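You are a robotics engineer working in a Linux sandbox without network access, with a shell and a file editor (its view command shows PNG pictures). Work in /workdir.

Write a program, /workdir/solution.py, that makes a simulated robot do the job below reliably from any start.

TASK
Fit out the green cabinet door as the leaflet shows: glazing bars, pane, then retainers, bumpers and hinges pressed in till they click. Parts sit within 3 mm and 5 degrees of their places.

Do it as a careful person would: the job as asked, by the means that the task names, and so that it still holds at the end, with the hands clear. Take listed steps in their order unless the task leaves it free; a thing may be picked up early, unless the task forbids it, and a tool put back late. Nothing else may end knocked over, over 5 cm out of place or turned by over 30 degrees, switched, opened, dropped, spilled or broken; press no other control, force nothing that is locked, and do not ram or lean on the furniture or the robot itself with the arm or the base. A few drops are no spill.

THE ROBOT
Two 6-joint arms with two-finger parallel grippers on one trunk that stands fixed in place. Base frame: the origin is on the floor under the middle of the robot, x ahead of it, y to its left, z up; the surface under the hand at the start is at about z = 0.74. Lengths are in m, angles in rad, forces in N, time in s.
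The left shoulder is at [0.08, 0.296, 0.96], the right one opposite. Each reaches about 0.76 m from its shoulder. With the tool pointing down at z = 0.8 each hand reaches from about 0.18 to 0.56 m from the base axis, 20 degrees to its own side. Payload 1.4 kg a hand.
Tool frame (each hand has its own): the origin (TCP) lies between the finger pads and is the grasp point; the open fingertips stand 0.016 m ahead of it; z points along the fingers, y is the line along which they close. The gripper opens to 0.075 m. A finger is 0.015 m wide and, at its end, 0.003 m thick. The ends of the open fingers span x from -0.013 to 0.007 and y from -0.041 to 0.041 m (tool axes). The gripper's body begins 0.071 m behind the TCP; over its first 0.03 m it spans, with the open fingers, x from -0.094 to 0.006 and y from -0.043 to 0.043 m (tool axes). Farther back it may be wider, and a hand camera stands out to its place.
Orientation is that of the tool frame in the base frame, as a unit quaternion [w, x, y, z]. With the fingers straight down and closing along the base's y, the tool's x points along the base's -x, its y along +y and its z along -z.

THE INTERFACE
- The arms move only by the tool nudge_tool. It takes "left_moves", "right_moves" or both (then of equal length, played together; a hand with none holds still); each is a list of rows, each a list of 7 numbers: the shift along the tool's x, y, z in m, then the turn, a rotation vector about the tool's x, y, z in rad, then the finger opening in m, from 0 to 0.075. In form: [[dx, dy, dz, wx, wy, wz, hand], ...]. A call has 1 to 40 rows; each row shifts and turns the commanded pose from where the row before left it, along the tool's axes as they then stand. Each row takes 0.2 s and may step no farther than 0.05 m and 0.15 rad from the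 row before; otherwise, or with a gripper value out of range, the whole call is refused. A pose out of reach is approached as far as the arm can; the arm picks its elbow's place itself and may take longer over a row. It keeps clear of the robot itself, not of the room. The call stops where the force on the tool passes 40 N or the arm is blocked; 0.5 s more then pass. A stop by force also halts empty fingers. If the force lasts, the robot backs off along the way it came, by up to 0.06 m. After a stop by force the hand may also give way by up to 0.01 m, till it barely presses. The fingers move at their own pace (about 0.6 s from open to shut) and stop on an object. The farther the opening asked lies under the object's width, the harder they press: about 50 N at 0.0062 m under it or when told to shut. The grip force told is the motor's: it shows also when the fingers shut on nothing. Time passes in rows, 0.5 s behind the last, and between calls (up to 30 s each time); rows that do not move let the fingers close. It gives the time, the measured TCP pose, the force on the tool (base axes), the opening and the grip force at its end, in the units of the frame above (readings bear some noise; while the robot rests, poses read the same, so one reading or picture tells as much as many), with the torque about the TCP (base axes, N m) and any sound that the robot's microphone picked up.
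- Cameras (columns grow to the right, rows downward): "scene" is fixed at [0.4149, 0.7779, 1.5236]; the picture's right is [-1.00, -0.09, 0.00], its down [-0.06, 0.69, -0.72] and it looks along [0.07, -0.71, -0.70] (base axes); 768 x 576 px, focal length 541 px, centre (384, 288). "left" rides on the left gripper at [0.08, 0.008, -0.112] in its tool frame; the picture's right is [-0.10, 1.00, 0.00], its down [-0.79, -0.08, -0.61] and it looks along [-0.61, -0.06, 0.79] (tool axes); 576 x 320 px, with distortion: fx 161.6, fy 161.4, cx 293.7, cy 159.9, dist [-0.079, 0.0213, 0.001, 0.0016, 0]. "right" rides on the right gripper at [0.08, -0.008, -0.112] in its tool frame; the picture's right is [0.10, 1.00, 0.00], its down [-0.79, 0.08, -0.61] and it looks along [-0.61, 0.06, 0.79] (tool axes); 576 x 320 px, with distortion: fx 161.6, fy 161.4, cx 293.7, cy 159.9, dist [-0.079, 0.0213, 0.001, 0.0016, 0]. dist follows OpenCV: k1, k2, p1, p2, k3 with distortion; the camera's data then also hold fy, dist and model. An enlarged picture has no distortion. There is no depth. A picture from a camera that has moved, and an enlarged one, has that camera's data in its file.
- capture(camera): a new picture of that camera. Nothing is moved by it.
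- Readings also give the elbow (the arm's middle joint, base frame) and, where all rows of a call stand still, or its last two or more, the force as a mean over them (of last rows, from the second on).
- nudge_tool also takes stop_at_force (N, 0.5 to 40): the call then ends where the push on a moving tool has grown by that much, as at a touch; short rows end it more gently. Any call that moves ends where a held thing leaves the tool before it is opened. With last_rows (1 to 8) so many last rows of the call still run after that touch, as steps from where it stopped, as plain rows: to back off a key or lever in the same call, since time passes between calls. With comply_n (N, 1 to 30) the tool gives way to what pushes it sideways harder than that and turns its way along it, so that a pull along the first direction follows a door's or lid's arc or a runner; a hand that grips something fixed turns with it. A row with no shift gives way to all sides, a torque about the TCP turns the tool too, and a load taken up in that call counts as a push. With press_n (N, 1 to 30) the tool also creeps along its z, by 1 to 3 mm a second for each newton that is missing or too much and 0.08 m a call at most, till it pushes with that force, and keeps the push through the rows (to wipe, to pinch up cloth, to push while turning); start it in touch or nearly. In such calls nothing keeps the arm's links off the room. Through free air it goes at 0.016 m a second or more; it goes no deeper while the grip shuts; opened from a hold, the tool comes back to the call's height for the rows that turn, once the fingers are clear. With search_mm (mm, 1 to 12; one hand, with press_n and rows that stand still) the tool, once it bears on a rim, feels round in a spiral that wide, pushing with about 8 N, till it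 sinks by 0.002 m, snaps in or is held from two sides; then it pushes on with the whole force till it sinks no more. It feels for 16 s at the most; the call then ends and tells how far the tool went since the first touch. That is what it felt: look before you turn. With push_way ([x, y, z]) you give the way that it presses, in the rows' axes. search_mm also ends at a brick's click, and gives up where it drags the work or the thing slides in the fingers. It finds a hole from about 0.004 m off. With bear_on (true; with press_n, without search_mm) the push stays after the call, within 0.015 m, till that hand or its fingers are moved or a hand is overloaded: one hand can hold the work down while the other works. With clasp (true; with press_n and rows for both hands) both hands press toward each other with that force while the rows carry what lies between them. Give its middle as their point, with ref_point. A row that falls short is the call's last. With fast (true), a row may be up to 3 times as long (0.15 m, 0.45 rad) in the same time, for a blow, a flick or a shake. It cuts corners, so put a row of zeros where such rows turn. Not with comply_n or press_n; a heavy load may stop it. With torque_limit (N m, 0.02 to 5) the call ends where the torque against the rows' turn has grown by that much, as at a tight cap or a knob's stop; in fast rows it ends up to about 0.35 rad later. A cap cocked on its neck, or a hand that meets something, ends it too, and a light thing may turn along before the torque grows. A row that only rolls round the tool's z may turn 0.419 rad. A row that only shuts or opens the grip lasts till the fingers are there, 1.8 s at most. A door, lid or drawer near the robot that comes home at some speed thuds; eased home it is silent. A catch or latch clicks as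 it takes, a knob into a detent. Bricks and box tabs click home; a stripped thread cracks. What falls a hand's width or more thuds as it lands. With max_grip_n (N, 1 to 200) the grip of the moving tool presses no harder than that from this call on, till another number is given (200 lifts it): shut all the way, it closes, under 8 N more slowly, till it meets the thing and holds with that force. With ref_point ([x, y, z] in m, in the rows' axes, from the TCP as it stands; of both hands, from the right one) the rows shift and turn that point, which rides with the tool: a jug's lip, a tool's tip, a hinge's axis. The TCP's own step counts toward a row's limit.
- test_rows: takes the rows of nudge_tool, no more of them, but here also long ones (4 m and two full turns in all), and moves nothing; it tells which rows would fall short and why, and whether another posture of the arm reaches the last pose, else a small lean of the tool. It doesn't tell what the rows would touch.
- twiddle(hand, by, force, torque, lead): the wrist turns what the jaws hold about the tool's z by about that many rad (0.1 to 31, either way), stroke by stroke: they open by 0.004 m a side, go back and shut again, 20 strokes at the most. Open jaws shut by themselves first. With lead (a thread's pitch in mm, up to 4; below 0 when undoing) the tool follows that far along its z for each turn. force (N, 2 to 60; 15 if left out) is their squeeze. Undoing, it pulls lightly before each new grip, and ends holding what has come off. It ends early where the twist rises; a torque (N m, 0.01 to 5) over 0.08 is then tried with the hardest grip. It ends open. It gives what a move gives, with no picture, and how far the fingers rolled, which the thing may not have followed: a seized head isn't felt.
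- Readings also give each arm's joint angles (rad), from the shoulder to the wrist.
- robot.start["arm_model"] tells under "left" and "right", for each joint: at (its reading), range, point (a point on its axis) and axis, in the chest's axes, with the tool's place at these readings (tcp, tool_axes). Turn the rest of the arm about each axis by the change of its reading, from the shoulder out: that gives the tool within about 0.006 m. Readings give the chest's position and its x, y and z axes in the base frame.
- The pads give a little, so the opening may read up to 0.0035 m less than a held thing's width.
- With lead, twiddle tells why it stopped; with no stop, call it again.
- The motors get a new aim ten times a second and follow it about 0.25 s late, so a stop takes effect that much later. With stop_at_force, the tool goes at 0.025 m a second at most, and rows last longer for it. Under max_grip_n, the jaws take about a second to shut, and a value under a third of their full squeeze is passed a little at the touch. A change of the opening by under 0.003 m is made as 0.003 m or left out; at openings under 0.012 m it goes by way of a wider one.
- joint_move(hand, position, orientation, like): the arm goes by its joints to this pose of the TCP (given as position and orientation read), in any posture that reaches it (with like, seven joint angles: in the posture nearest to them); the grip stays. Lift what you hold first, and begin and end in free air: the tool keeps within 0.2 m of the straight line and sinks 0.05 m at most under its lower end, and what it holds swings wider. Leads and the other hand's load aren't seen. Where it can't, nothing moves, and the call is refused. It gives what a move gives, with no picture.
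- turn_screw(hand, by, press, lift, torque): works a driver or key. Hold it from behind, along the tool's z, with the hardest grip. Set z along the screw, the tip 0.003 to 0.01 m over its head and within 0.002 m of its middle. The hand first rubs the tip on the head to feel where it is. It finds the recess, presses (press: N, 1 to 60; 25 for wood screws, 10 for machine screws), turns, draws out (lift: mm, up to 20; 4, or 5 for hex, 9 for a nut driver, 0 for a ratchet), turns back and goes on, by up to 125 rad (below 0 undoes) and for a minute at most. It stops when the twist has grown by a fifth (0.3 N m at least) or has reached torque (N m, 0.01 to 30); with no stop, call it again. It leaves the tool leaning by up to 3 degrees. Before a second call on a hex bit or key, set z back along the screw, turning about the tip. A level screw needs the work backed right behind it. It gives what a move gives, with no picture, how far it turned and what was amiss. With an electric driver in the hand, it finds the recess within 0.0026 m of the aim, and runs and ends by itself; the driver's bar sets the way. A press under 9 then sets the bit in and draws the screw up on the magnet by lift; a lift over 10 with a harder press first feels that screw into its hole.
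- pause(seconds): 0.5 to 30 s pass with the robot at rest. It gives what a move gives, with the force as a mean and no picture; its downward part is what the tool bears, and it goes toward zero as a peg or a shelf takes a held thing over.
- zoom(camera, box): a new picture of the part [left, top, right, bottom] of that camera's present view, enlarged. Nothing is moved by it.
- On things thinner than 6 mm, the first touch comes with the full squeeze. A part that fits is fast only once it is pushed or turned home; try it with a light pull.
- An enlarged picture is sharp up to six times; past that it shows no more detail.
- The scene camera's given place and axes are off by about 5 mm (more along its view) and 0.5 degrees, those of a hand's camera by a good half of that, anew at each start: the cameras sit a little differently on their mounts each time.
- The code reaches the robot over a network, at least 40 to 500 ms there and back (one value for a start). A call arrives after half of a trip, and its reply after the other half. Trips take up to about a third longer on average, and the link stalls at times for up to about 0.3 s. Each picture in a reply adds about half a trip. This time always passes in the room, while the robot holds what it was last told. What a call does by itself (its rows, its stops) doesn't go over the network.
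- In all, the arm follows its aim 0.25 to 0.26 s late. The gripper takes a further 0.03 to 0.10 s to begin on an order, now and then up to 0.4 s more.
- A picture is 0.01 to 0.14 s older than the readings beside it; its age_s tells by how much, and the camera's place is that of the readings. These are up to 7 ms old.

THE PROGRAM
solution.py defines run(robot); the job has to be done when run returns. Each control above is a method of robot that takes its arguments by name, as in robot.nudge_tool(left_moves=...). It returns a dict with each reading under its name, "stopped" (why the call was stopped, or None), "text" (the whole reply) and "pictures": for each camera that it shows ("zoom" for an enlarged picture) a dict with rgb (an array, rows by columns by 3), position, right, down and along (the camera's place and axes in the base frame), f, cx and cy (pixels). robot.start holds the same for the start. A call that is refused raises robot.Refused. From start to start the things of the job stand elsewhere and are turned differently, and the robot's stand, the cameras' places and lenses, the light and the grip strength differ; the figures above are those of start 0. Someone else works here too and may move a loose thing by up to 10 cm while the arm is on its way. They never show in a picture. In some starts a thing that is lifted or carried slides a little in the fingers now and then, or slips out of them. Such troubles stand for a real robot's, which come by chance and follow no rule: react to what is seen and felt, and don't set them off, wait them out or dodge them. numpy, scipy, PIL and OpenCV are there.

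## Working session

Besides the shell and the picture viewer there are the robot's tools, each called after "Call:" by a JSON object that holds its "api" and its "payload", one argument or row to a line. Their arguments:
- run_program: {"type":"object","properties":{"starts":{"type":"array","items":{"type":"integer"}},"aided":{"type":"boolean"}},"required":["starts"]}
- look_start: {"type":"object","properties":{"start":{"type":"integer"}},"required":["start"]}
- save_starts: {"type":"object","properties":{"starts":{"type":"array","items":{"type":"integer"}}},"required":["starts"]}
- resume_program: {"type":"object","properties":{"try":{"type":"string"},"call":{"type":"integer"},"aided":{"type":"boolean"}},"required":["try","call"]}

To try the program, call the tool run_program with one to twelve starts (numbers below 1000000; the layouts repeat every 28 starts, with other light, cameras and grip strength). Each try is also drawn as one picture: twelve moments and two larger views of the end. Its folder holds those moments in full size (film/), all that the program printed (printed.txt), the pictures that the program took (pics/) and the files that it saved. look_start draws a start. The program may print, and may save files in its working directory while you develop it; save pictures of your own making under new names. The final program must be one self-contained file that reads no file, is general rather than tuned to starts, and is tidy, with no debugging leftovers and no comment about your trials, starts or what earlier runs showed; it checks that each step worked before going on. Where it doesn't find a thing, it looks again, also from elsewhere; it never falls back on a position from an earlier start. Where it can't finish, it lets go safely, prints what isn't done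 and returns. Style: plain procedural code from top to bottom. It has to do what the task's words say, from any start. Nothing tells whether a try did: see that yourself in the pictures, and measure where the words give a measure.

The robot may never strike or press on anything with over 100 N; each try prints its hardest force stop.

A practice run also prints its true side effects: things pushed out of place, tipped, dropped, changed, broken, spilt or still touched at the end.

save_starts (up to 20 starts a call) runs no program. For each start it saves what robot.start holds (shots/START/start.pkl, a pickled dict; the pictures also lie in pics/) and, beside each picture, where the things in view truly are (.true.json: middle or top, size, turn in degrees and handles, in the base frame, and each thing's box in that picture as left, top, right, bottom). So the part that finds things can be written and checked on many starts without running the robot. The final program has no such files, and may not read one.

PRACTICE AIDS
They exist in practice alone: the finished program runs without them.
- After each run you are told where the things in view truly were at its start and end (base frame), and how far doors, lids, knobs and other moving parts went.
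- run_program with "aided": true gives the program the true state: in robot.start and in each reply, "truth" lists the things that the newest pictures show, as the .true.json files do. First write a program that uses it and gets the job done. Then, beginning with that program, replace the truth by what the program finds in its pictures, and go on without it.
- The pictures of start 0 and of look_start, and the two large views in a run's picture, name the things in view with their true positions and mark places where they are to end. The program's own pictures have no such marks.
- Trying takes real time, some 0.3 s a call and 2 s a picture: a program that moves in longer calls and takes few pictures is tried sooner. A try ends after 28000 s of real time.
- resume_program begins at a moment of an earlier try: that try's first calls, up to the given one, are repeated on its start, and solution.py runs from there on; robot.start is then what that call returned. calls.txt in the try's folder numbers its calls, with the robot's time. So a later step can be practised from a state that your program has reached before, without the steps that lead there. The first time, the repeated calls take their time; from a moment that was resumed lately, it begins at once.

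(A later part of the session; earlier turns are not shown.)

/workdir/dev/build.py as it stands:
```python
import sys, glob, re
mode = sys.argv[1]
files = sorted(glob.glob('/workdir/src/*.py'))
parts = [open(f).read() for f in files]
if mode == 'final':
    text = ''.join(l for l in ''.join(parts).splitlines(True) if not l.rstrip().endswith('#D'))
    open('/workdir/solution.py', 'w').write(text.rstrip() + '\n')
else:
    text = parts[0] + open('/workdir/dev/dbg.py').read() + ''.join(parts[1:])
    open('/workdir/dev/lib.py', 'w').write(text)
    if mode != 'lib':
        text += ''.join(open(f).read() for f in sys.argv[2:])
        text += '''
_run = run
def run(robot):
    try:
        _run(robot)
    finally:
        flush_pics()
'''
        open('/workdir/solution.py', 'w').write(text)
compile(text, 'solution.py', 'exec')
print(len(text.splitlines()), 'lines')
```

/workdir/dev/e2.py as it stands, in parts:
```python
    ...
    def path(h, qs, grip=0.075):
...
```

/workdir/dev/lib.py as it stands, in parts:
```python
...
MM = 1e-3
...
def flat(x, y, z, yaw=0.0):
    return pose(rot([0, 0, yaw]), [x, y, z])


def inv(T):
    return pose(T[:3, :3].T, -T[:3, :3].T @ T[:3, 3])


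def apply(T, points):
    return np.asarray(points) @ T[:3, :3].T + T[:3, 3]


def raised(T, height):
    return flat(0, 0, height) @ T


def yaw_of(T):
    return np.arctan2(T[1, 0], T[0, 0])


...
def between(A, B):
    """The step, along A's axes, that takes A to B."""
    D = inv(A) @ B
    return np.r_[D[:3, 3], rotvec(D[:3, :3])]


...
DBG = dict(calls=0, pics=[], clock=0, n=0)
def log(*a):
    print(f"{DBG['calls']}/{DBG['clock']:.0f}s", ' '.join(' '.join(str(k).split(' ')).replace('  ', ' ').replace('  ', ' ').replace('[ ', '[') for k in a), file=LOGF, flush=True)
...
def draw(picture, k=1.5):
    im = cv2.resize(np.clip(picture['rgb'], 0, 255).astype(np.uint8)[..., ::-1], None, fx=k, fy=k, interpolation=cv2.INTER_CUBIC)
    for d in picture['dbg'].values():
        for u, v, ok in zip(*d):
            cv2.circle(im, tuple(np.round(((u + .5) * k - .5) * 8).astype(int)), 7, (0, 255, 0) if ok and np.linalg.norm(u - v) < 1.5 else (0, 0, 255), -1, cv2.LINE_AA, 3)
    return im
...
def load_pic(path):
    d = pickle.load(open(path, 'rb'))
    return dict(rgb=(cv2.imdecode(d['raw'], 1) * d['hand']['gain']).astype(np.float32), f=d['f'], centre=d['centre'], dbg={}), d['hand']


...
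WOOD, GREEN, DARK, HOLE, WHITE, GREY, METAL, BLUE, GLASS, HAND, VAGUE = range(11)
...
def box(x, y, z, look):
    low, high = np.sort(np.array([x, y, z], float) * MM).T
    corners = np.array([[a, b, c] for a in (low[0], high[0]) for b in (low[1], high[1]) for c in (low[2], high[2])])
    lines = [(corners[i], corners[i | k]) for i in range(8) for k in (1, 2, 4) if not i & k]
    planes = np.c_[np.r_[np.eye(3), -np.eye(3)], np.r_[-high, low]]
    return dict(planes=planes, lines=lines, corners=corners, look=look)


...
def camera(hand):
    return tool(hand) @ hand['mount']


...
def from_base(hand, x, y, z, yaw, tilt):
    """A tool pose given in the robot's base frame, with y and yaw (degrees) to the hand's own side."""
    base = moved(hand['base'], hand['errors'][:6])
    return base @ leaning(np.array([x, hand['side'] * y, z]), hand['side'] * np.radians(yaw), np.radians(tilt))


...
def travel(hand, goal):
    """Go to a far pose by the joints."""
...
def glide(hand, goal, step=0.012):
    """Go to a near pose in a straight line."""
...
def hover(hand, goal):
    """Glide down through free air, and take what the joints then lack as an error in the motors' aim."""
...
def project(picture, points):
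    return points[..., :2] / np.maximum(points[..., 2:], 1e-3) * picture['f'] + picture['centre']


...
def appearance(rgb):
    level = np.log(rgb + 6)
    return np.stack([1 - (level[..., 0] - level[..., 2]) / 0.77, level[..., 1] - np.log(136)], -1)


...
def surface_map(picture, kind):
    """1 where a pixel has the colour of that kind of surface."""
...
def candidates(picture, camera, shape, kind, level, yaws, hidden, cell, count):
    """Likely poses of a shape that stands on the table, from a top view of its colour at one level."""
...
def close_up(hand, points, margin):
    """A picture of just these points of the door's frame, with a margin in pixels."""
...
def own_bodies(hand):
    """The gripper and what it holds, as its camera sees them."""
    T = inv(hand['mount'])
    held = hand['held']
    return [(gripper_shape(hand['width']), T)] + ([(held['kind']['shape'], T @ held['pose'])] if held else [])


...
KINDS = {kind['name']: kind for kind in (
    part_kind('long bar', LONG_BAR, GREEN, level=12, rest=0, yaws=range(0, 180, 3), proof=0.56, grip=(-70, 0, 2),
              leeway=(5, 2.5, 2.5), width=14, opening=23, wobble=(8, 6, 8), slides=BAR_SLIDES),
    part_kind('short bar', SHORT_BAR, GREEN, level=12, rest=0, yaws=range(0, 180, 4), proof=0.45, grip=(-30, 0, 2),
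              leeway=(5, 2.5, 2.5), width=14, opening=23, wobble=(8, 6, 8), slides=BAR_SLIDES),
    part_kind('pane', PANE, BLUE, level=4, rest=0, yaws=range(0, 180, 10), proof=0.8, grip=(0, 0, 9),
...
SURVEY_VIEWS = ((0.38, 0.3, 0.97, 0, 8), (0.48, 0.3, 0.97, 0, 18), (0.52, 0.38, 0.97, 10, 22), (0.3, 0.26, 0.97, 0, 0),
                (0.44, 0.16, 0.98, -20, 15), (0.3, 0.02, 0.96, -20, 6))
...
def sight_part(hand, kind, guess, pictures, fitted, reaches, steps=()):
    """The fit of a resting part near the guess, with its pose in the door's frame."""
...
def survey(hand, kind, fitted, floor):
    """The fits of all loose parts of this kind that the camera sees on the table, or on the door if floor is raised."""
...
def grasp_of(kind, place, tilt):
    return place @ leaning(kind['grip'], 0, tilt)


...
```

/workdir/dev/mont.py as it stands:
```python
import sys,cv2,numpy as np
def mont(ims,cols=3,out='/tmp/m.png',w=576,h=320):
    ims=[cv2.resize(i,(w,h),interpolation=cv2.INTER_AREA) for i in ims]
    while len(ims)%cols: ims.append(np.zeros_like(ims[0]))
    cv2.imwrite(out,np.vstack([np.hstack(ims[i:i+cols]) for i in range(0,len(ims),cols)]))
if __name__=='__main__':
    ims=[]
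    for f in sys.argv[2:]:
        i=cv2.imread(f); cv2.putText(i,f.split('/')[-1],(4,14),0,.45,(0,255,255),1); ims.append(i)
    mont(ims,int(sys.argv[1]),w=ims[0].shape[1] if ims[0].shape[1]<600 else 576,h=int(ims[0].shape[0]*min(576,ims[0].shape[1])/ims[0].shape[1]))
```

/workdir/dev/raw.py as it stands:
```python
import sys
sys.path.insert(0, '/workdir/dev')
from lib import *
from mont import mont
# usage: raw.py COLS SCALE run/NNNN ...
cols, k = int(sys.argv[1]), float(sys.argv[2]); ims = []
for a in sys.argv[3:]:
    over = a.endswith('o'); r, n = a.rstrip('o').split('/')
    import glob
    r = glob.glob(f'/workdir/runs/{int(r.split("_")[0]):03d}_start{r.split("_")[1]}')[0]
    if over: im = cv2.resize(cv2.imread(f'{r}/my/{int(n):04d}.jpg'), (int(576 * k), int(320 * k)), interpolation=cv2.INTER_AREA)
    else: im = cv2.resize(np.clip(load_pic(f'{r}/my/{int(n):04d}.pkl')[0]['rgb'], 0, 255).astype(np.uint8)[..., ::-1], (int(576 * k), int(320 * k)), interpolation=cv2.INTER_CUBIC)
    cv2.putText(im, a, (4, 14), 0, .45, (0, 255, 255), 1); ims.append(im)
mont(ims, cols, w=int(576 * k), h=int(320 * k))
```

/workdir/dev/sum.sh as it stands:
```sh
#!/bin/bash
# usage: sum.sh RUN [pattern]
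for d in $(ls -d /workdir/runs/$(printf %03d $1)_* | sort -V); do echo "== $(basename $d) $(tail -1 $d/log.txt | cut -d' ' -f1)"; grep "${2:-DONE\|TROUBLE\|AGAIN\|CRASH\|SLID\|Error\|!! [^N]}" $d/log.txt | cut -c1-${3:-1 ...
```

View /tmp/m.png

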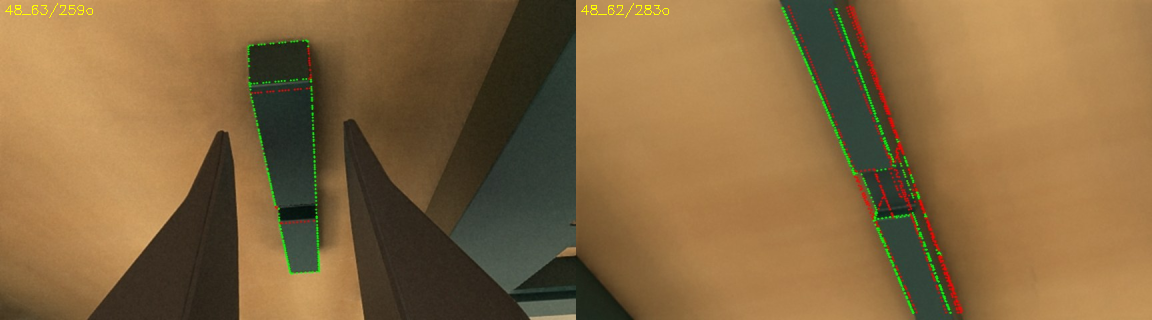

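```bash
cd /workdir && python3 dev/raw.py 3 0.85 50_59/35 50_59/40o 50_59/42o 50_62/43o 50_62/49o 50_62/49 50_63/44o 50_63/50o 50_63/50; grep "^4[5-9]/" runs/050_start62/log.txt | head -4 | cut -c1-130;  grep "^50/" runs/050_start63/log.txt | head -3| cut -c1-130
```

```text
49/75s  part 0.34 41 [140. 400.1 2.2] [-9.3 -0.1 2.3 0.1 -1.9 -61.4] 0.26
49/75s TROUBLE the toppled hinge is no longer where it was ['165 318 40 y-76 t0', '185 380 17 y-107 t94']
50/79s  part 0.36 36 [169.6 328.1 0.1] [2.7 -0.5 0.3 0.4 0.1 -22.2] 0.18
50/79s TROUBLE the toppled hinge is no longer where it was ['206 342 17 y-61 t94', '146 445 40 y-78 t0']
```

View /tmp/m.png

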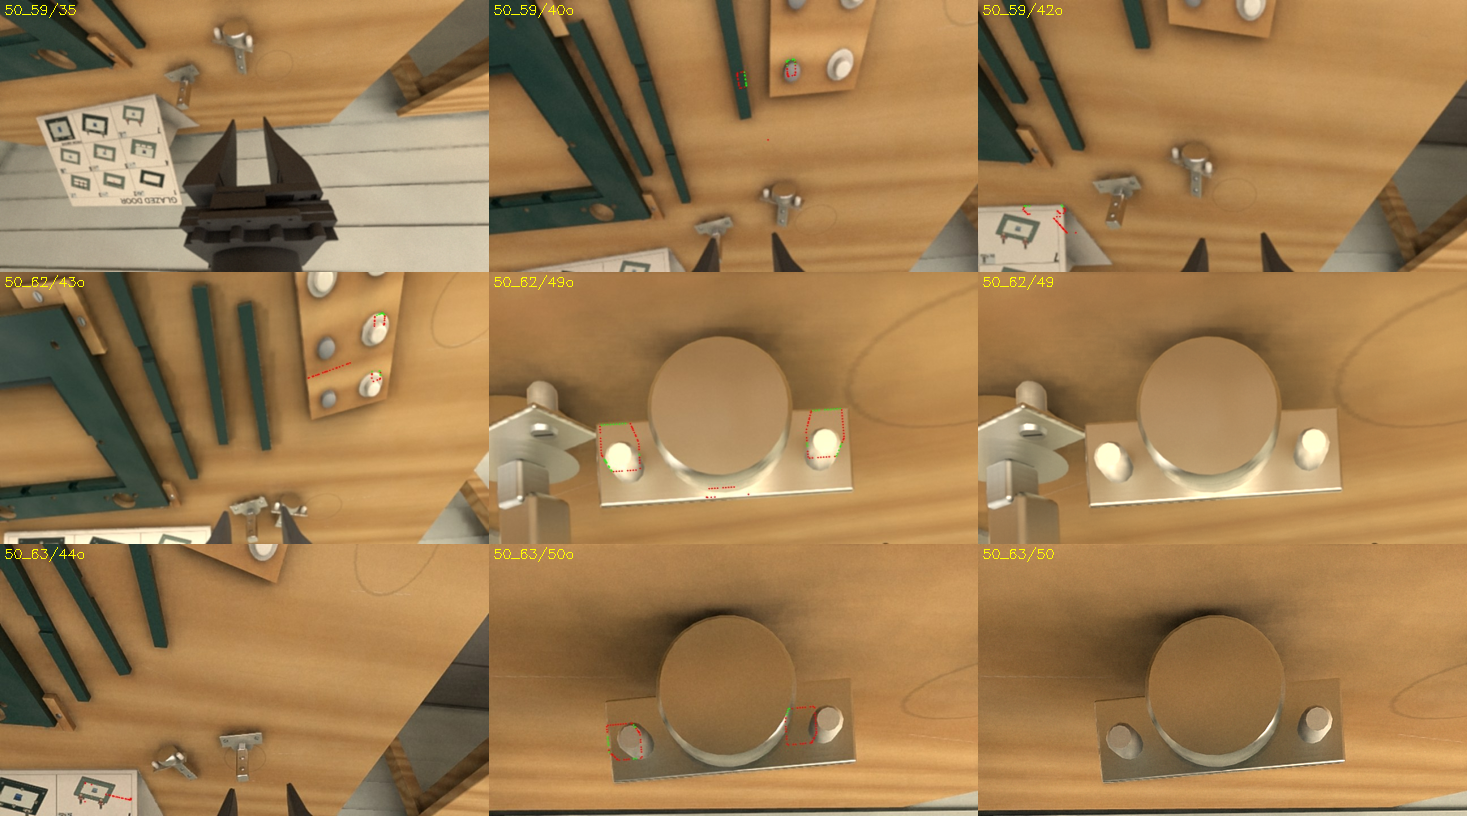

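```bash
cd /workdir && python3 dev/build.py lib > /dev/null; cat > /tmp/t3.py <<'EOF'
import sys,glob; sys.path.insert(0,'/workdir/dev')
from lib import *
cases={'050_start59':((141,393,-2),(40,42,46)),'050_start62':((185,380,-17),(43,)),'050_start63':((206,342,29),(42,44))}
tiles=[]
for r,((x,y,a),ns) in cases.items():
    for n in ns:
        pic,hand=load_pic('/workdir/runs/%s/my/%04d.pkl'%(r,n))
        u=project(pic,apply(inv(camera(hand)),np.array([x,y,17])*MM))
        def crop(im): return cv2.resize(cv2.getRectSubPix(im,(90,90),tuple(map(float,u))),None,fx=2.6,fy=2.6,interpolation=cv2.INTER_CUBIC)
        rgb=cv2.GaussianBlur(pic['rgb'],(0,0),0.7); ap=appearance(rgb)
        a1=crop(np.clip(pic['rgb'],0,255).astype(np.uint8)[...,::-1].copy())
        a2=crop(cv2.applyColorMap(np.clip(ap[...,0]*255,0,255).astype(np.uint8),cv2.COLORMAP_JET))
        a3=crop(cv2.cvtColor((surface_map(pic,METAL)*255).astype(np.uint8),cv2.COLOR_GRAY2BGR))
        tiles.append(np.vstack([a1,a2,a3]))
cv2.imwrite('/tmp/m.png',np.hstack(tiles))
EOF
python3 /tmp/t3.py
```

```text
(no output)
```

View /tmp/m.png

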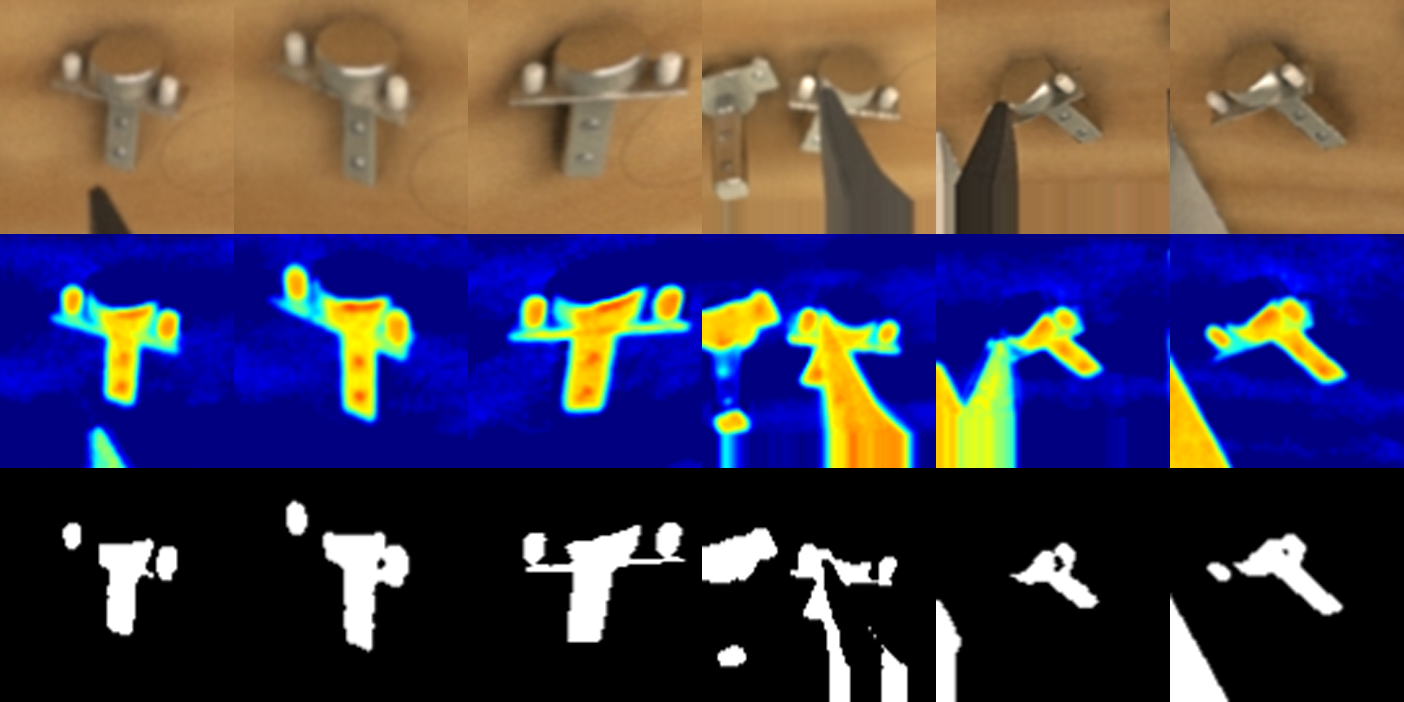

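```bash
cd /workdir && cat > /tmp/t4.py <<'EOF'
import sys,glob; sys.path.insert(0,'/workdir/dev')
from lib import *
cases={'050_start59':((141,393,-2),(38,40,42,44,46)),'050_start62':((185,380,-17),(41,43)),'050_start63':((206,342,29),(40,42,44))}
SH=[box((0, 12), (-15, 15), (0, 35), VAGUE), box((13, 14.5), (-32.4, 32.4), (15, 36), VAGUE),
    box((14, 79), (-7, 7), (2, 15.7), WOOD), box((26, 79), (-7, 7), (15.7, 16), METAL)] + [box((2.5, 13), (y - 3.5, y + 3.5), (23.5, 30.5), WHITE) for y in (24.5, -24.5)]
BL=[box((24,79),(-8,8),(0,16),METAL), box((14,28),(-27,27),(0,16),METAL)]
kind=dict(KINDS['toppled hinge'],shape=SH)
tiles=[]
for r,((x,y,a),ns) in cases.items():
    truth=flat(x*MM,y*MM,0,np.radians(a))@flat(-0.0395,0,0)
    for n in ns:
        pic,hand=load_pic('/workdir/runs/%s/my/%04d.pkl'%(r,n))
        out=[]
        for p,s in candidates(pic,camera(hand),BL,METAL,0.016,np.radians(range(-100,70,8)),own_bodies(hand),0.002,6):
            if s<0.45: continue
            f=sight_part(hand,kind,p,[pic],[],(8,5,3,2))
            d=between(truth,p); e=between(truth,f['pose'])
            near=np.linalg.norm(d[:2])<0.03
            out.append(('*' if near else '')+'%.2f/%.2f/%.2f/%d'%(s,f['share'],f['weakest'],f['count'])+(' (%.0f %.0f %.0f -> %.0f %.0f %.0f)'%(*d[:2]*1e3,np.degrees(d[5]),*e[:2]*1e3,np.degrees(e[5])) if near else ''))
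        print(r,n,out)
EOF
python3 /tmp/t4.py
```

```text
050_start59 38 ['0.46/0.18/0.09/12']
050_start59 40 ['*0.65/0.52/0.38/29 (1 13 -10 -> -1 11 -7)', '0.59/0.27/0.20/12', '0.54/0.32/0.23/6', '0.53/0.48/0.40/22', '*0.48/0.64/0.33/34 (4 -11 14 -> 1 -2 6)', '0.45/0.32/0.16/9']
050_start59 42 ['*0.70/0.55/0.49/32 (1 15 -10 -> 0 10 -6)', '0.61/0.33/0.26/12', '0.57/0.36/0.29/21', '*0.57/0.64/0.02/39 (4 -8 14 -> 5 2 3)', '0.52/0.58/0.31/18', '0.51/0.36/0.19/10']
050_start59 44 []
050_start59 46 ['*0.73/0.29/0.09/16 (4 14 -10 -> 1 10 -9)', '0.61/0.35/0.30/20', '*0.61/0.32/0.29/16 (3 -10 14 -> 0 -10 14)', '0.57/0.50/0.35/27', '0.56/0.42/0.38/21']
050_start62 41 ['0.50/0.00/0.00/0', '0.49/0.00/0.00/0', '0.49/0.00/0.00/0', '0.47/0.00/0.00/0', '0.45/0.18/0.16/13']
050_start62 43 ['0.63/0.00/0.00/0', '0.59/0.30/0.22/11', '0.56/0.53/0.28/8', '0.56/0.00/0.00/0', '0.53/0.00/0.00/0', '0.52/0.00/0.00/0']
050_start63 40 ['0.46/0.42/0.00/13', '0.45/0.18/0.14/15']
050_start63 42 ['*0.67/0.81/0.56/30 (1 0 7 -> -1 -1 8)', '0.62/0.36/0.26/17', '0.57/0.31/0.25/21', '0.56/0.47/0.25/20', '0.54/0.32/0.30/9', '0.45/0.29/0.20/5']
050_start63 44 ['*0.79/0.81/0.65/50 (-3 1 7 -> -4 0 8)', '0.61/0.59/0.35/16', '0.61/0.33/0.28/14', '0.57/0.30/0.20/16', '0.52/0.58/0.43/21', '*0.52/0.41/0.14/23 (-1 26 -17 -> -1 24 -16)']
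```

```bash
cd /workdir && grep -n "TROUBLE" runs/031_start37/log.txt | cut -c1-150 | head -4; ls runs/031_start37/my/*.pkl | awk -F/ '{print $4}' | sed 's/.pkl//' | awk '$1>555 && $1<600' | tr '\n' ' '
cat > /tmp/t4.py <<'EOF'
import sys,glob; sys.path.insert(0,'/workdir/dev')
from lib import *
cases={'050_start59':((141,393,-2),(40,42,46)),'050_start62':((185,380,-17),(43,)),'050_start63':((206,342,29),(42,44))}
SH=[box((0, 12), (-15, 15), (0, 35), VAGUE), box((13, 14.5), (-32.4, 32.4), (15, 36), VAGUE),
    box((14, 79), (-7, 7), (2, 15.7), WOOD), box((26, 79), (-7, 7), (15.7, 16), METAL)] + [box((2.5, 13), (y - 3.5, y + 3.5), (23.5, 30.5), WHITE) for y in (24.5, -24.5)]
kind=dict(KINDS['toppled hinge'],shape=SH)
tiles=[]
for r,((x,y,a),ns) in cases.items():
    truth=flat(x*MM,y*MM,0,np.radians(a))@flat(-0.0395,0,0)
    for n in ns:
        pic,hand=load_pic('/workdir/runs/%s/my/%04d.pkl'%(r,n))
        out=[]
        for p,s in candidates(pic,camera(hand),SH,METAL,0.016,np.radians(range(-100,70,8)),own_bodies(hand),0.002,6):
            if s<0.45: continue
            f=sight_part(hand,kind,p,[pic],[],(8,5,3,2),np.diag([.008,.005,0,0,0,0])[:2])
            d=between(truth,p); e=between(truth,f['pose'])
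            near=np.linalg.norm(d[:2])<0.03
            out.append(('*' if near else '')+'%.2f/%.2f/%.2f/%d'%(s,f['share'],f['weakest'],f['count'])+(' (%.0f %.0f %.0f -> %.0f %.0f %.0f)'%(*d[:2]*1e3,np.degrees(d[5]),*e[:2]*1e3,np.degrees(e[5])) if near else ''))
        print(r,n,out)
        f=sight_part(hand,kind,truth,[pic],[],(8,5,3,2)); print('     from truth', round(f['share'],2), between(truth,f['pose'])*1e3)
        u=project(pic,apply(inv(camera(hand)),np.array([x,y,17])*MM))
        tiles.append(cv2.getRectSubPix(draw(pic,3),(240,240),tuple(map(float,u*3))))
cv2.imwrite('/tmp/m.png',np.hstack(tiles))
EOF
python3 /tmp/t4.py
```

```text
198:261/414s TROUBLE the pane is no longer where it was ['40 -388 17 y18 t0']
400:560/908s TROUBLE a part slipped out of the left hand ['187 293 18 y-94 t92', '161 426 40 y-110 t0']
445:650/1058s TROUBLE no hinge was found ['187 289 17 y-94 t94', '106 -109 50 y-90 t0']
446:658/1072s TROUBLE no hinge was found ['187 289 17 y-94 t94', '106 -109 50 y-90 t0']
0566 0568 0572 0574 0581 0586 0587 050_start59 40 ['*0.83/0.68/0.30/42 (-9 4 -2 -> -11 -0 3)', '0.74/0.45/0.43/22', '0.64/0.42/0.29/19', '0.63/0.38/0.24/15', '0.61/0.83/0.30/19', '0.60/0.27/0.00/13']
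     from truth 0.74 [ 0.8  0.2  0.1  0.  -0.  57.5]
050_start59 42 ['*0.74/0.67/0.35/42 (-10 -3 6 -> -9 2 3)', '0.74/0.64/0.45/21', '0.69/0.37/0.15/19', '0.67/0.36/0.20/14', '*0.65/0.22/0.00/14 (-7 25 -18 -> -8 23 -18)', '0.62/0.51/0.46/22']
     from truth 0.65 [-7.8  2.2 -0.2  0.  -0.1 36. ]
050_start59 46 ['*0.82/0.39/0.23/22 (-7 7 -2 -> -5 9 -2)', '0.69/0.36/0.22/13', '0.67/0.54/0.43/26', '0.64/0.34/0.26/22', '0.63/0.38/0.32/22', '0.61/0.19/0.00/7']
     from truth 0.52 [ 9.2  0.9  0.5  0.1  0.1 -6. ]
050_start62 43 ['0.66/0.58/0.40/7', '0.65/0.28/0.13/17', '0.63/0.77/0.49/10', '0.62/0.54/0.00/7', '*0.62/0.51/0.45/20 (3 -15 -67 -> -2 -13 -65)', '0.61/0.55/0.44/21']
     from truth 1.0 [ -1.8   6.2   0.   -0.1   0.2 -18.3]
050_start63 42 ['*0.77/0.76/0.69/31 (-9 -1 7 -> -4 -1 7)', '0.71/0.56/0.33/23', '0.70/0.31/0.25/14', '0.65/0.45/0.36/23', '*0.63/0.33/0.16/16 (-12 26 -17 -> -12 25 -17)', '0.63/0.32/0.24/20']
     from truth 0.59 [-2.   2.  -0.2  0.   0.1 48.6]
050_start63 44 ['*0.77/0.79/0.47/48 (-10 1 7 -> -4 1 8)', '0.72/0.51/0.31/19', '0.68/0.42/0.24/23', '0.68/0.50/0.36/26', '*0.68/0.50/0.25/27 (-14 26 -17 -> -12 23 -13)', '0.67/0.37/0.26/16']
     from truth 0.84 [-2.5  6.  -0.5 -0.1  0.3 53.3]
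```

View /tmp/m.png

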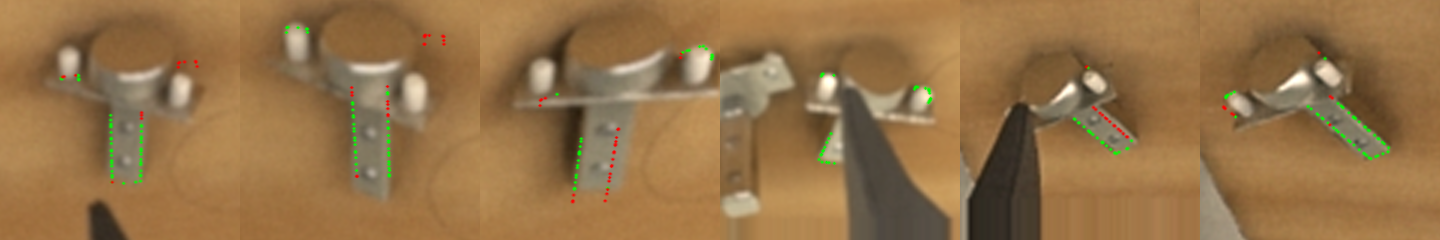

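```bash
cd /workdir && cat > dev/e27.py <<'EOF'

def truth_place(hand, near):
    things = [t for t in DBG['truth'] if 'hinge' in t['name'] and t['tilt'] > 45]
    t = things[0]
    log('TRUTH', t['centre'], t['yaw'], t['tilt'])
    c = np.array(t['centre']) - [0.535, -0.05, 0.74]
    return flat(c[0], c[1], 0, np.radians(t['yaw'] + 90)) @ flat(-0.0395, 0, 0)
_look, _find, _first = look_again, find, [1]
def look_again(hand, kind, place, tilt, height, fitted):
    if kind['name'] != 'toppled hinge':
        return _look(hand, kind, place, tilt, height, fitted)
    if height > 0.02:
        for h in (0.1, 0.07):
            glide(hand, raised(grasp_of(kind, place, tilt), h))
            p = close_up(hand, apply(place, kind['corners']), 12); log('PIC', p['n'], place[:3, 3] * 1e3, np.degrees(yaw_of(place)))
    hover(hand, raised(grasp_of(kind, place, tilt), height))
    p = close_up(hand, apply(place, kind['corners']), 12); log('PIC', p['n'], place[:3, 3] * 1e3, np.degrees(yaw_of(place)))
    return truth_place(hand, place)
def find2(hand, sorts, fitted):
    if sorts[0][0]['name'] == 'toppled hinge':
        for view in SURVEY_VIEWS[1:3]:
            travel(hand, from_base(hand, *view)); survey(hand, sorts[0][0], fitted, 0)
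        return sorts[0][0], truth_place(hand, None)
    return _find(hand, sorts, fitted)
find = find2
EOF
python3 dev/build.py dev dev/e26.py dev/e27.py
```

```text
1668 lines
```

Call:
{"api": "run_program", "payload": {
  "starts": [59,62,63,64],
  "aided": true
}}

```text
start 59: the program ran to its end; ended at 200 s after 150 calls; force stops 0; side effects: none; picture: runs/051_start59/film.png
truly, at the start (base frame, m): long glazing bar middle [0.521, 0.196, 0.746], turned -2.0 degrees; short glazing bar middle [0.516, 0.153, 0.746], turned -90.0 degrees; short glazing bar middle [0.457, 0.291, 0.746], turned -85.0 degrees; clear pane middle [0.436, -0.38, 0.757], turned -5.0 degrees; glass retainer middle [0.39, 0.4, 0.758], turned -92.0 degrees; glass retainer middle [0.442, 0.398, 0.758], turned -92.0 degrees; glass retainer middle [0.494, 0.396, 0.758], turned -92.0 degrees; glass retainer middle [0.388, 0.352, 0.758], turned -92.0 degrees; stem bumper middle [0.44, 0.35, 0.757], turned -92.0 degrees; stem bumper middle [0.492, 0.348, 0.757], turned -92.0 degrees; cup hinge middle [0.711, 0.227, 0.78], turned -79.0 degrees; cup hinge middle [0.61, 0.361, 0.78], turned -91.0 degrees; fittings block middle [0.441, 0.374, 0.748], turned -92.0 degrees; green door frame middle [0.535, -0.05, 0.751], turned -90.0 degrees
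truly, at the end (base frame, m): long glazing bar middle [0.522, 0.195, 0.746], turned -5.0 degrees; short glazing bar middle [0.516, 0.153, 0.746], turned -90.0 degrees; short glazing bar middle [0.457, 0.291, 0.746], turned -85.0 degrees; clear pane middle [0.436, -0.38, 0.757], turned -5.0 degrees; glass retainer middle [0.39, 0.4, 0.758], turned -92.0 degrees; glass retainer middle [0.442, 0.398, 0.758], turned -92.0 degrees; glass retainer middle [0.494, 0.396, 0.758], turned -92.0 degrees; glass retainer middle [0.388, 0.352, 0.758], turned -92.0 degrees; stem bumper middle [0.44, 0.35, 0.757], turned -92.0 degrees; stem bumper middle [0.492, 0.348, 0.757], turned -92.0 degrees; cup hinge middle [0.642, 0.06, 0.79], turned -90.0 degrees; cup hinge middle [0.372, 0.216, 0.757], turned -179.0 degrees; green door frame middle [0.535, -0.05, 0.751], turned -90.0 degrees; leaflet middle [0.875, -0.08, 0.873], turned -84.0 degrees; fittings block middle [0.441, 0.374, 0.748], turned -92.0 degrees
Trying again: the fingers would not settle round the toppled hinge.

start 62: the program ran to its end; ended at 301 s after 190 calls; force stops 0; side effects: none; picture: runs/051_start62/film.png
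truly, at the start (base frame, m): long glazing bar middle [0.491, 0.185, 0.746], turned 0.0 degrees; short glazing bar middle [0.485, 0.25, 0.746], turned -94.0 degrees; short glazing bar middle [0.501, 0.3, 0.746], turned -86.0 degrees; clear pane middle [0.536, -0.375, 0.757], turned -15.0 degrees; glass retainer middle [0.401, 0.411, 0.758], turned -80.0 degrees; glass retainer middle [0.452, 0.42, 0.758], turned -80.0 degrees; glass retainer middle [0.503, 0.429, 0.758], turned -80.0 degrees; glass retainer middle [0.41, 0.363, 0.758], turned -80.0 degrees; stem bumper middle [0.461, 0.373, 0.757], turned -80.0 degrees; stem bumper middle [0.512, 0.382, 0.757], turned -80.0 degrees; cup hinge middle [0.7, 0.268, 0.78], turned -76.0 degrees; cup hinge middle [0.657, 0.357, 0.78], turned -106.0 degrees; green door frame middle [0.535, -0.05, 0.751], turned -90.0 degrees; fittings block middle [0.457, 0.396, 0.748], turned -80.0 degrees
truly, at the end (base frame, m): long glazing bar middle [0.484, 0.172, 0.746], turned -16.0 degrees; short glazing bar middle [0.485, 0.25, 0.746], turned -94.0 degrees; short glazing bar middle [0.501, 0.3, 0.746], turned -86.0 degrees; clear pane middle [0.536, -0.375, 0.757], turned -15.0 degrees; glass retainer middle [0.401, 0.411, 0.758], turned -80.0 degrees; glass retainer middle [0.452, 0.42, 0.758], turned -80.0 degrees; glass retainer middle [0.503, 0.429, 0.758], turned -80.0 degrees; glass retainer middle [0.41, 0.363, 0.758], turned -80.0 degrees; stem bumper middle [0.461, 0.373, 0.757], turned -80.0 degrees; stem bumper middle [0.512, 0.382, 0.757], turned -80.0 degrees; cup hinge middle [0.572, 0.176, 0.78], turned -15.0 degrees; cup hinge middle [0.698, 0.281, 0.757], turned -168.0 degrees; fittings block middle [0.457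, 0.396, 0.748], turned -80.0 degrees; green door frame middle [0.535, -0.05, 0.751], turned -90.0 degrees
Trying again: the toppled hinge is not in the fingers.
Trying again: the toppled hinge is out of reach.
Trying again: the toppled hinge is out of reach.
Trying again: the hinge is out of reach.
Trying again: the hinge is out of reach.
Trying again: the hinge is out of reach.
Trying again: the toppled hinge is out of reach.
Trying again: the toppled hinge is out of reach.
Trying again: the toppled hinge is out of reach.
Trying again: the toppled hinge is out of reach.

start 63: the program ran to its end; ended at 222 s after 154 calls; force stops 0; side effects: none; picture: runs/051_start63/film.png
truly, at the start (base frame, m): long glazing bar middle [0.498, 0.176, 0.746], turned 2.0 degrees; short glazing bar middle [0.507, 0.228, 0.746], turned -77.0 degrees; short glazing bar middle [0.47, 0.292, 0.746], turned -87.0 degrees; clear pane middle [0.653, -0.369, 0.757], turned 16.0 degrees; glass retainer middle [0.351, 0.417, 0.758], turned -101.0 degrees; glass retainer middle [0.402, 0.407, 0.758], turned -101.0 degrees; glass retainer middle [0.453, 0.397, 0.758], turned -101.0 degrees; glass retainer middle [0.342, 0.37, 0.758], turned -101.0 degrees; stem bumper middle [0.393, 0.36, 0.757], turned -101.0 degrees; stem bumper middle [0.444, 0.35, 0.757], turned -101.0 degrees; cup hinge middle [0.684, 0.263, 0.78], turned -68.0 degrees; cup hinge middle [0.681, 0.395, 0.78], turned -78.0 degrees; fittings block middle [0.397, 0.383, 0.748], turned -101.0 degrees; green door frame middle [0.535, -0.05, 0.751], turned -90.0 degrees
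truly, at the end (base frame, m): long glazing bar middle [0.499, 0.176, 0.746], turned 5.0 degrees; short glazing bar middle [0.507, 0.228, 0.746], turned -77.0 degrees; short glazing bar middle [0.47, 0.292, 0.746], turned -87.0 degrees; clear pane middle [0.653, -0.369, 0.757], turned 16.0 degrees; glass retainer middle [0.351, 0.417, 0.758], turned -101.0 degrees; glass retainer middle [0.402, 0.407, 0.758], turned -101.0 degrees; glass retainer middle [0.453, 0.397, 0.758], turned -101.0 degrees; glass retainer middle [0.342, 0.37, 0.758], turned -101.0 degrees; stem bumper middle [0.393, 0.36, 0.757], turned -101.0 degrees; stem bumper middle [0.444, 0.35, 0.757], turned -101.0 degrees; cup hinge middle [0.371, 0.204, 0.762], turned -175.0 degrees; cup hinge middle [0.642, 0.06, 0.79], turned -90.0 degrees; green door frame middle [0.535, -0.05, 0.751], turned -90.0 degrees; leaflet middle [0.882, 0.008, 0.873], turned -85.0 degrees; fittings block middle [0.397, 0.383, 0.748], turned -101.0 degrees
Trying again: the fingers would not settle round the toppled hinge.

start 64: the program ran to its end; ended at 215 s after 156 calls; force stops 0; side effects: none; picture: runs/051_start64/film.png
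truly, at the start (base frame, m): long glazing bar middle [0.538, 0.179, 0.746], turned 1.0 degrees; short glazing bar middle [0.498, 0.254, 0.746], turned -86.0 degrees; short glazing bar middle [0.482, 0.306, 0.746], turned -93.0 degrees; clear pane middle [0.536, -0.371, 0.757], turned -12.0 degrees; glass retainer middle [0.459, 0.408, 0.758], turned -90.0 degrees; glass retainer middle [0.511, 0.408, 0.758], turned -90.0 degrees; glass retainer middle [0.563, 0.408, 0.758], turned -90.0 degrees; glass retainer middle [0.459, 0.36, 0.758], turned -90.0 degrees; stem bumper middle [0.511, 0.36, 0.757], turned -90.0 degrees; stem bumper middle [0.563, 0.36, 0.757], turned -90.0 degrees; cup hinge middle [0.669, 0.266, 0.78], turned -112.0 degrees; cup hinge middle [0.626, 0.366, 0.78], turned -101.0 degrees; fittings block middle [0.511, 0.384, 0.748], turned -90.0 degrees; green door frame middle [0.535, -0.05, 0.751], turned -90.0 degrees
truly, at the end (base frame, m): long glazing bar middle [0.538, 0.179, 0.746], turned 1.0 degrees; short glazing bar middle [0.498, 0.254, 0.746], turned -86.0 degrees; short glazing bar middle [0.482, 0.306, 0.746], turned -93.0 degrees; clear pane middle [0.536, -0.371, 0.757], turned -12.0 degrees; glass retainer middle [0.459, 0.408, 0.758], turned -90.0 degrees; glass retainer middle [0.511, 0.408, 0.758], turned -90.0 degrees; glass retainer middle [0.563, 0.408, 0.758], turned -90.0 degrees; glass retainer middle [0.459, 0.36, 0.758], turned -90.0 degrees; stem bumper middle [0.511, 0.36, 0.757], turned -90.0 degrees; stem bumper middle [0.563, 0.36, 0.757], turned -90.0 degrees; cup hinge middle [0.642, 0.06, 0.79], turned -90.0 degrees; cup hinge middle [0.375, 0.216, 0.757], turned -179.0 degrees; green door frame middle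 [0.535, -0.05, 0.751], turned -90.0 degrees; leaflet middle [0.879, -0.09, 0.873], turned -81.0 degrees; fittings block middle [0.511, 0.384, 0.748], turned -90.0 degrees
Trying again: the fingers would not settle round the toppled hinge.
```

```bash
cd /workdir && dev/sum.sh 51 "PIC\|STAGED\|TEST\|Trouble:\|TROUBLE\|Error\|!!\|DONE\|SLID\|AGAIN\|miss\|width\| up \| set " 130
```

```text
== 051_start59 150/200s
35/54s TEST 143 399 17 y-91 t94
41/59s PICK left toppled hinge [103.5 399.7 0. ] yaw -1 tilt 30
46/66s PIC 46 [103.5 399.7 0. ] -1.0
48/67s PIC 48 [103.5 399.7 0. ] -1.0
50/69s PIC 50 [103.5 399.7 0. ] -1.0
52/70s PIC 52 [103.5 399.7 0. ] -1.0
53/73s  grasp miss [-1.2 0.3 -3.1]
54/74s  width 0.0651 55.1 [26.7 -0.4 22. ]
57/77s  up [140.6 399. 114.6] 1 truth 138 397 112 y-90 t95
67/95s  set [-0.2 0.6 2.4 -4.3 -0.7 0.8] [2.5, 0.7, 3.3]
72/99s STAGED [-165. 305. 0.] -163 266 17 y-179 t94
74/101s PICK left toppled hinge [-165. 305. 0.] yaw -90 tilt -30
79/108s PIC 79 [-165. 305. 0.] -90.0
81/109s PIC 81 [-165. 305. 0.] -90.0
83/111s PIC 83 [-165. 305. 0.] -90.0
85/112s PIC 85 [-163.7 305.5 0. ] -89.0
89/118s  grasp miss [-1.7 0.4 7.8]
92/121s PIC 92 [-163.7 305.5 0. ] -89.0
96/127s  grasp miss [-0.9 -0.8 6.4]
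99/130s PIC 99 [-163.7 305.5 0. ] -89.0
103/136s  grasp miss [1.1 2.1 5.3]
106/139s PIC 106 [-163.7 305.5 0. ] -89.0
110/145s  grasp miss [0.3 -1. 5.1]
110/145s TROUBLE the fingers would not settle round the toppled hinge ['176 277 40 y-79 t0', '-163 266 17 y-179 t94']
117/155s PICK left hinge [175.7 280.3 0.1] yaw 12 tilt 46
126/168s  grasp miss [2. 0.3 -2.3]
127/169s  width 0.0173 55.2 [34.6 -0.4 34.4]
130/173s  up [172.9 278.1 124.9] 2 truth 169 278 123 y-79 t2
144/194s  !! None ['heard: snap']
150/200s DONE hinge 107 110 50 y-90 t0
== 051_start62 
38/59s TEST 181 373 18 y-106 t92
44/65s PICK left toppled hinge [143. 383.9 0. ] yaw -16 tilt 47
49/72s PIC 49 [143. 383.9 0. ] -16.0
51/74s PIC 51 [143. 383.9 0. ] -16.0
53/76s PIC 53 [143. 383.9 0. ] -16.0
55/77s PIC 55 [143. 383.9 0. ] -16.0
56/80s  grasp miss [2.1 0.7 1.7]
57/81s  width 0.0022 56.3 [33.5 -0.7 16.2]
57/81s TROUBLE the toppled hinge is not in the fingers ['37 226 40 y-15 t0', '147 338 31 y-161 t69']
78/113s TROUBLE the toppled hinge is out of reach ['37 226 40 y-15 t0', '163 331 17 y-168 t94']
94/139s TROUBLE the toppled hinge is out of reach ['37 226 40 y-15 t0', '163 331 17 y-168 t94']
106/159s TROUBLE the hinge is out of reach ['37 226 40 y-15 t0', '163 331 17 y-168 t94']
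118/181s TROUBLE the hinge is out of reach ['37 226 40 y-15 t0', '163 331 17 y-168 t94']
124/193s TROUBLE the hinge is out of reach ['37 226 40 y-15 t0', '163 331 17 y-168 t94']
142/222s TROUBLE the toppled hinge is out of reach ['37 226 40 y-15 t0', '163 331 17 y-168 t94']
158/249s TROUBLE the toppled hinge is out of reach ['37 226 40 y-15 t0', '163 331 17 y-168 t94']
174/275s TROUBLE the toppled hinge is out of reach ['37 226 40 y-15 t0', '163 331 17 y-168 t94']
190/301s TROUBLE the toppled hinge is out of reach ['37 226 40 y-15 t0', '163 331 17 y-168 t94']
<run_path>.Trouble: the hinge could not be fitted
== 051_start63 154/222s
37/59s TEST 206 343 17 y-63 t94
43/66s PICK left toppled hinge [170.8 325.1 0. ] yaw 27 tilt 54
48/74s PIC 48 [170.8 325.1 0. ] 26.999999999999993
50/76s PIC 50 [170.8 325.1 0. ] 26.999999999999993
52/77s PIC 52 [170.8 325.1 0. ] 26.999999999999993
54/79s PIC 54 [170.8 325.1 0. ] 26.999999999999993
58/85s  grasp miss [-0.9 0.1 -3.7]
59/87s  width 0.065 57.7 [27.3 -0.1 12.4]
62/91s  up [203.2 342.9 110. ] 1 truth 202 342 107 y-62 t95
71/110s  set [4.3 -1. 5.8 -12. -38.3 11.8] [-6.4, -1.1, 5.5]
76/114s STAGED [-165. 305. 0.] -166 255 22 y-175 t83
78/116s PICK left toppled hinge [-165. 305. 0.] yaw -90 tilt -30
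83/124s PIC 83 [-165. 305. 0.] -90.0
85/126s PIC 85 [-165. 305. 0.] -90.0
87/128s PIC 87 [-165. 305. 0.] -90.0
89/130s PIC 89 [-169.4 294.3 0. ] -85.0
90/132s  grasp miss [-0.6 -0.6 8.6]
93/135s PIC 93 [-169.4 294.3 0. ] -85.0
97/141s  grasp miss [-2. 1.7 8.8]
100/144s PIC 100 [-167.8 294.4 0. ] -86.0
104/150s  grasp miss [-2.4 -0.1 8.6]
107/153s PIC 107 [-168.4 293.3 0. ] -85.0
111/160s  grasp miss [-2.4 -0.6 9.1]
111/160s TROUBLE the fingers would not settle round the toppled hinge ['-164 255 23 y-175 t81', '146 445 40 y-78 t0']
118/169s PICK left hinge [144.3 447.9 0.2] yaw 12 tilt 47
126/182s  grasp miss [-1.8 0.3 -2.2]
127/183s  width 0.0173 57.6 [32.1 -0.4 37.2]
130/186s  up [142.5 448.4 128.7] 2 truth 143 446 128 y-78 t2
147/214s  !! stopped in row 6 (left hand): the arm was blocked; the commanded pose is now the measured one ['heard: snap']
154/222s DONE hinge 107 110 50 y-90 t0
== 051_start64 156/215s
37/57s TEST 154 396 17 y-103 t94
43/63s PICK left toppled hinge [115.5 404.9 0. ] yaw -13 tilt 39
48/70s PIC 48 [115.5 404.9 0. ] -13.0
50/72s PIC 50 [115.5 404.9 0. ] -13.0
52/74s PIC 52 [115.5 404.9 0. ] -13.0
54/76s PIC 54 [115.5 404.9 0. ] -13.0
55/78s  grasp miss [-1.3 -0.5 -5. ]
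58/81s PIC 58 [115.5 404.9 0. ] -13.0
62/87s  grasp miss [-0.5 0.2 -0.3]
63/89s  width 0.0652 50.2 [29.8 -0.1 20.5]
66/92s  up [147.4 395. 103. ] 2 truth 145 395 100 y-102 t95
77/111s  set [-1.2 3.1 1.4 12.6 6.5 0.2] [3.9, 1.0, 0.8]
82/115s STAGED [-165. 305. 0.] -160 266 17 y-179 t94
84/117s PICK left toppled hinge [-165. 305. 0.] yaw -90 tilt -30
89/125s PIC 89 [-165. 305. 0.] -90.0
91/126s PIC 91 [-165. 305. 0.] -90.0
93/128s PIC 93 [-165. 305. 0.] -90.0
95/130s PIC 95 [-160.7 305.5 0. ] -89.0
98/135s  grasp miss [-0.8 -0.8 8.9]
101/137s PIC 101 [-160.7 305.5 0. ] -89.0
102/140s  grasp miss [1. 1.1 6.8]
105/142s PIC 105 [-160.7 305.5 0. ] -89.0
107/146s  grasp miss [0.4 0.4 7.1]
110/149s PIC 110 [-160.7 305.5 0. ] -89.0
112/152s  grasp miss [0.3 0.7 8.1]
112/152s TROUBLE the fingers would not settle round the toppled hinge ['134 316 40 y-112 t0', '-160 266 17 y-179 t94']
119/162s PICK left hinge [131.8 318.7 0.2] yaw -22 tilt 46
129/177s  grasp miss [0.8 0.2 -0. ]
130/179s  width 0.0174 49.8 [35.4 -0.5 36.8]
133/182s  up [127.5 318.7 128. ] 2 truth 126 318 127 y-112 t2
150/208s  !! None ['heard: snap']
156/215s DONE hinge 107 110 50 y-90 t0
```

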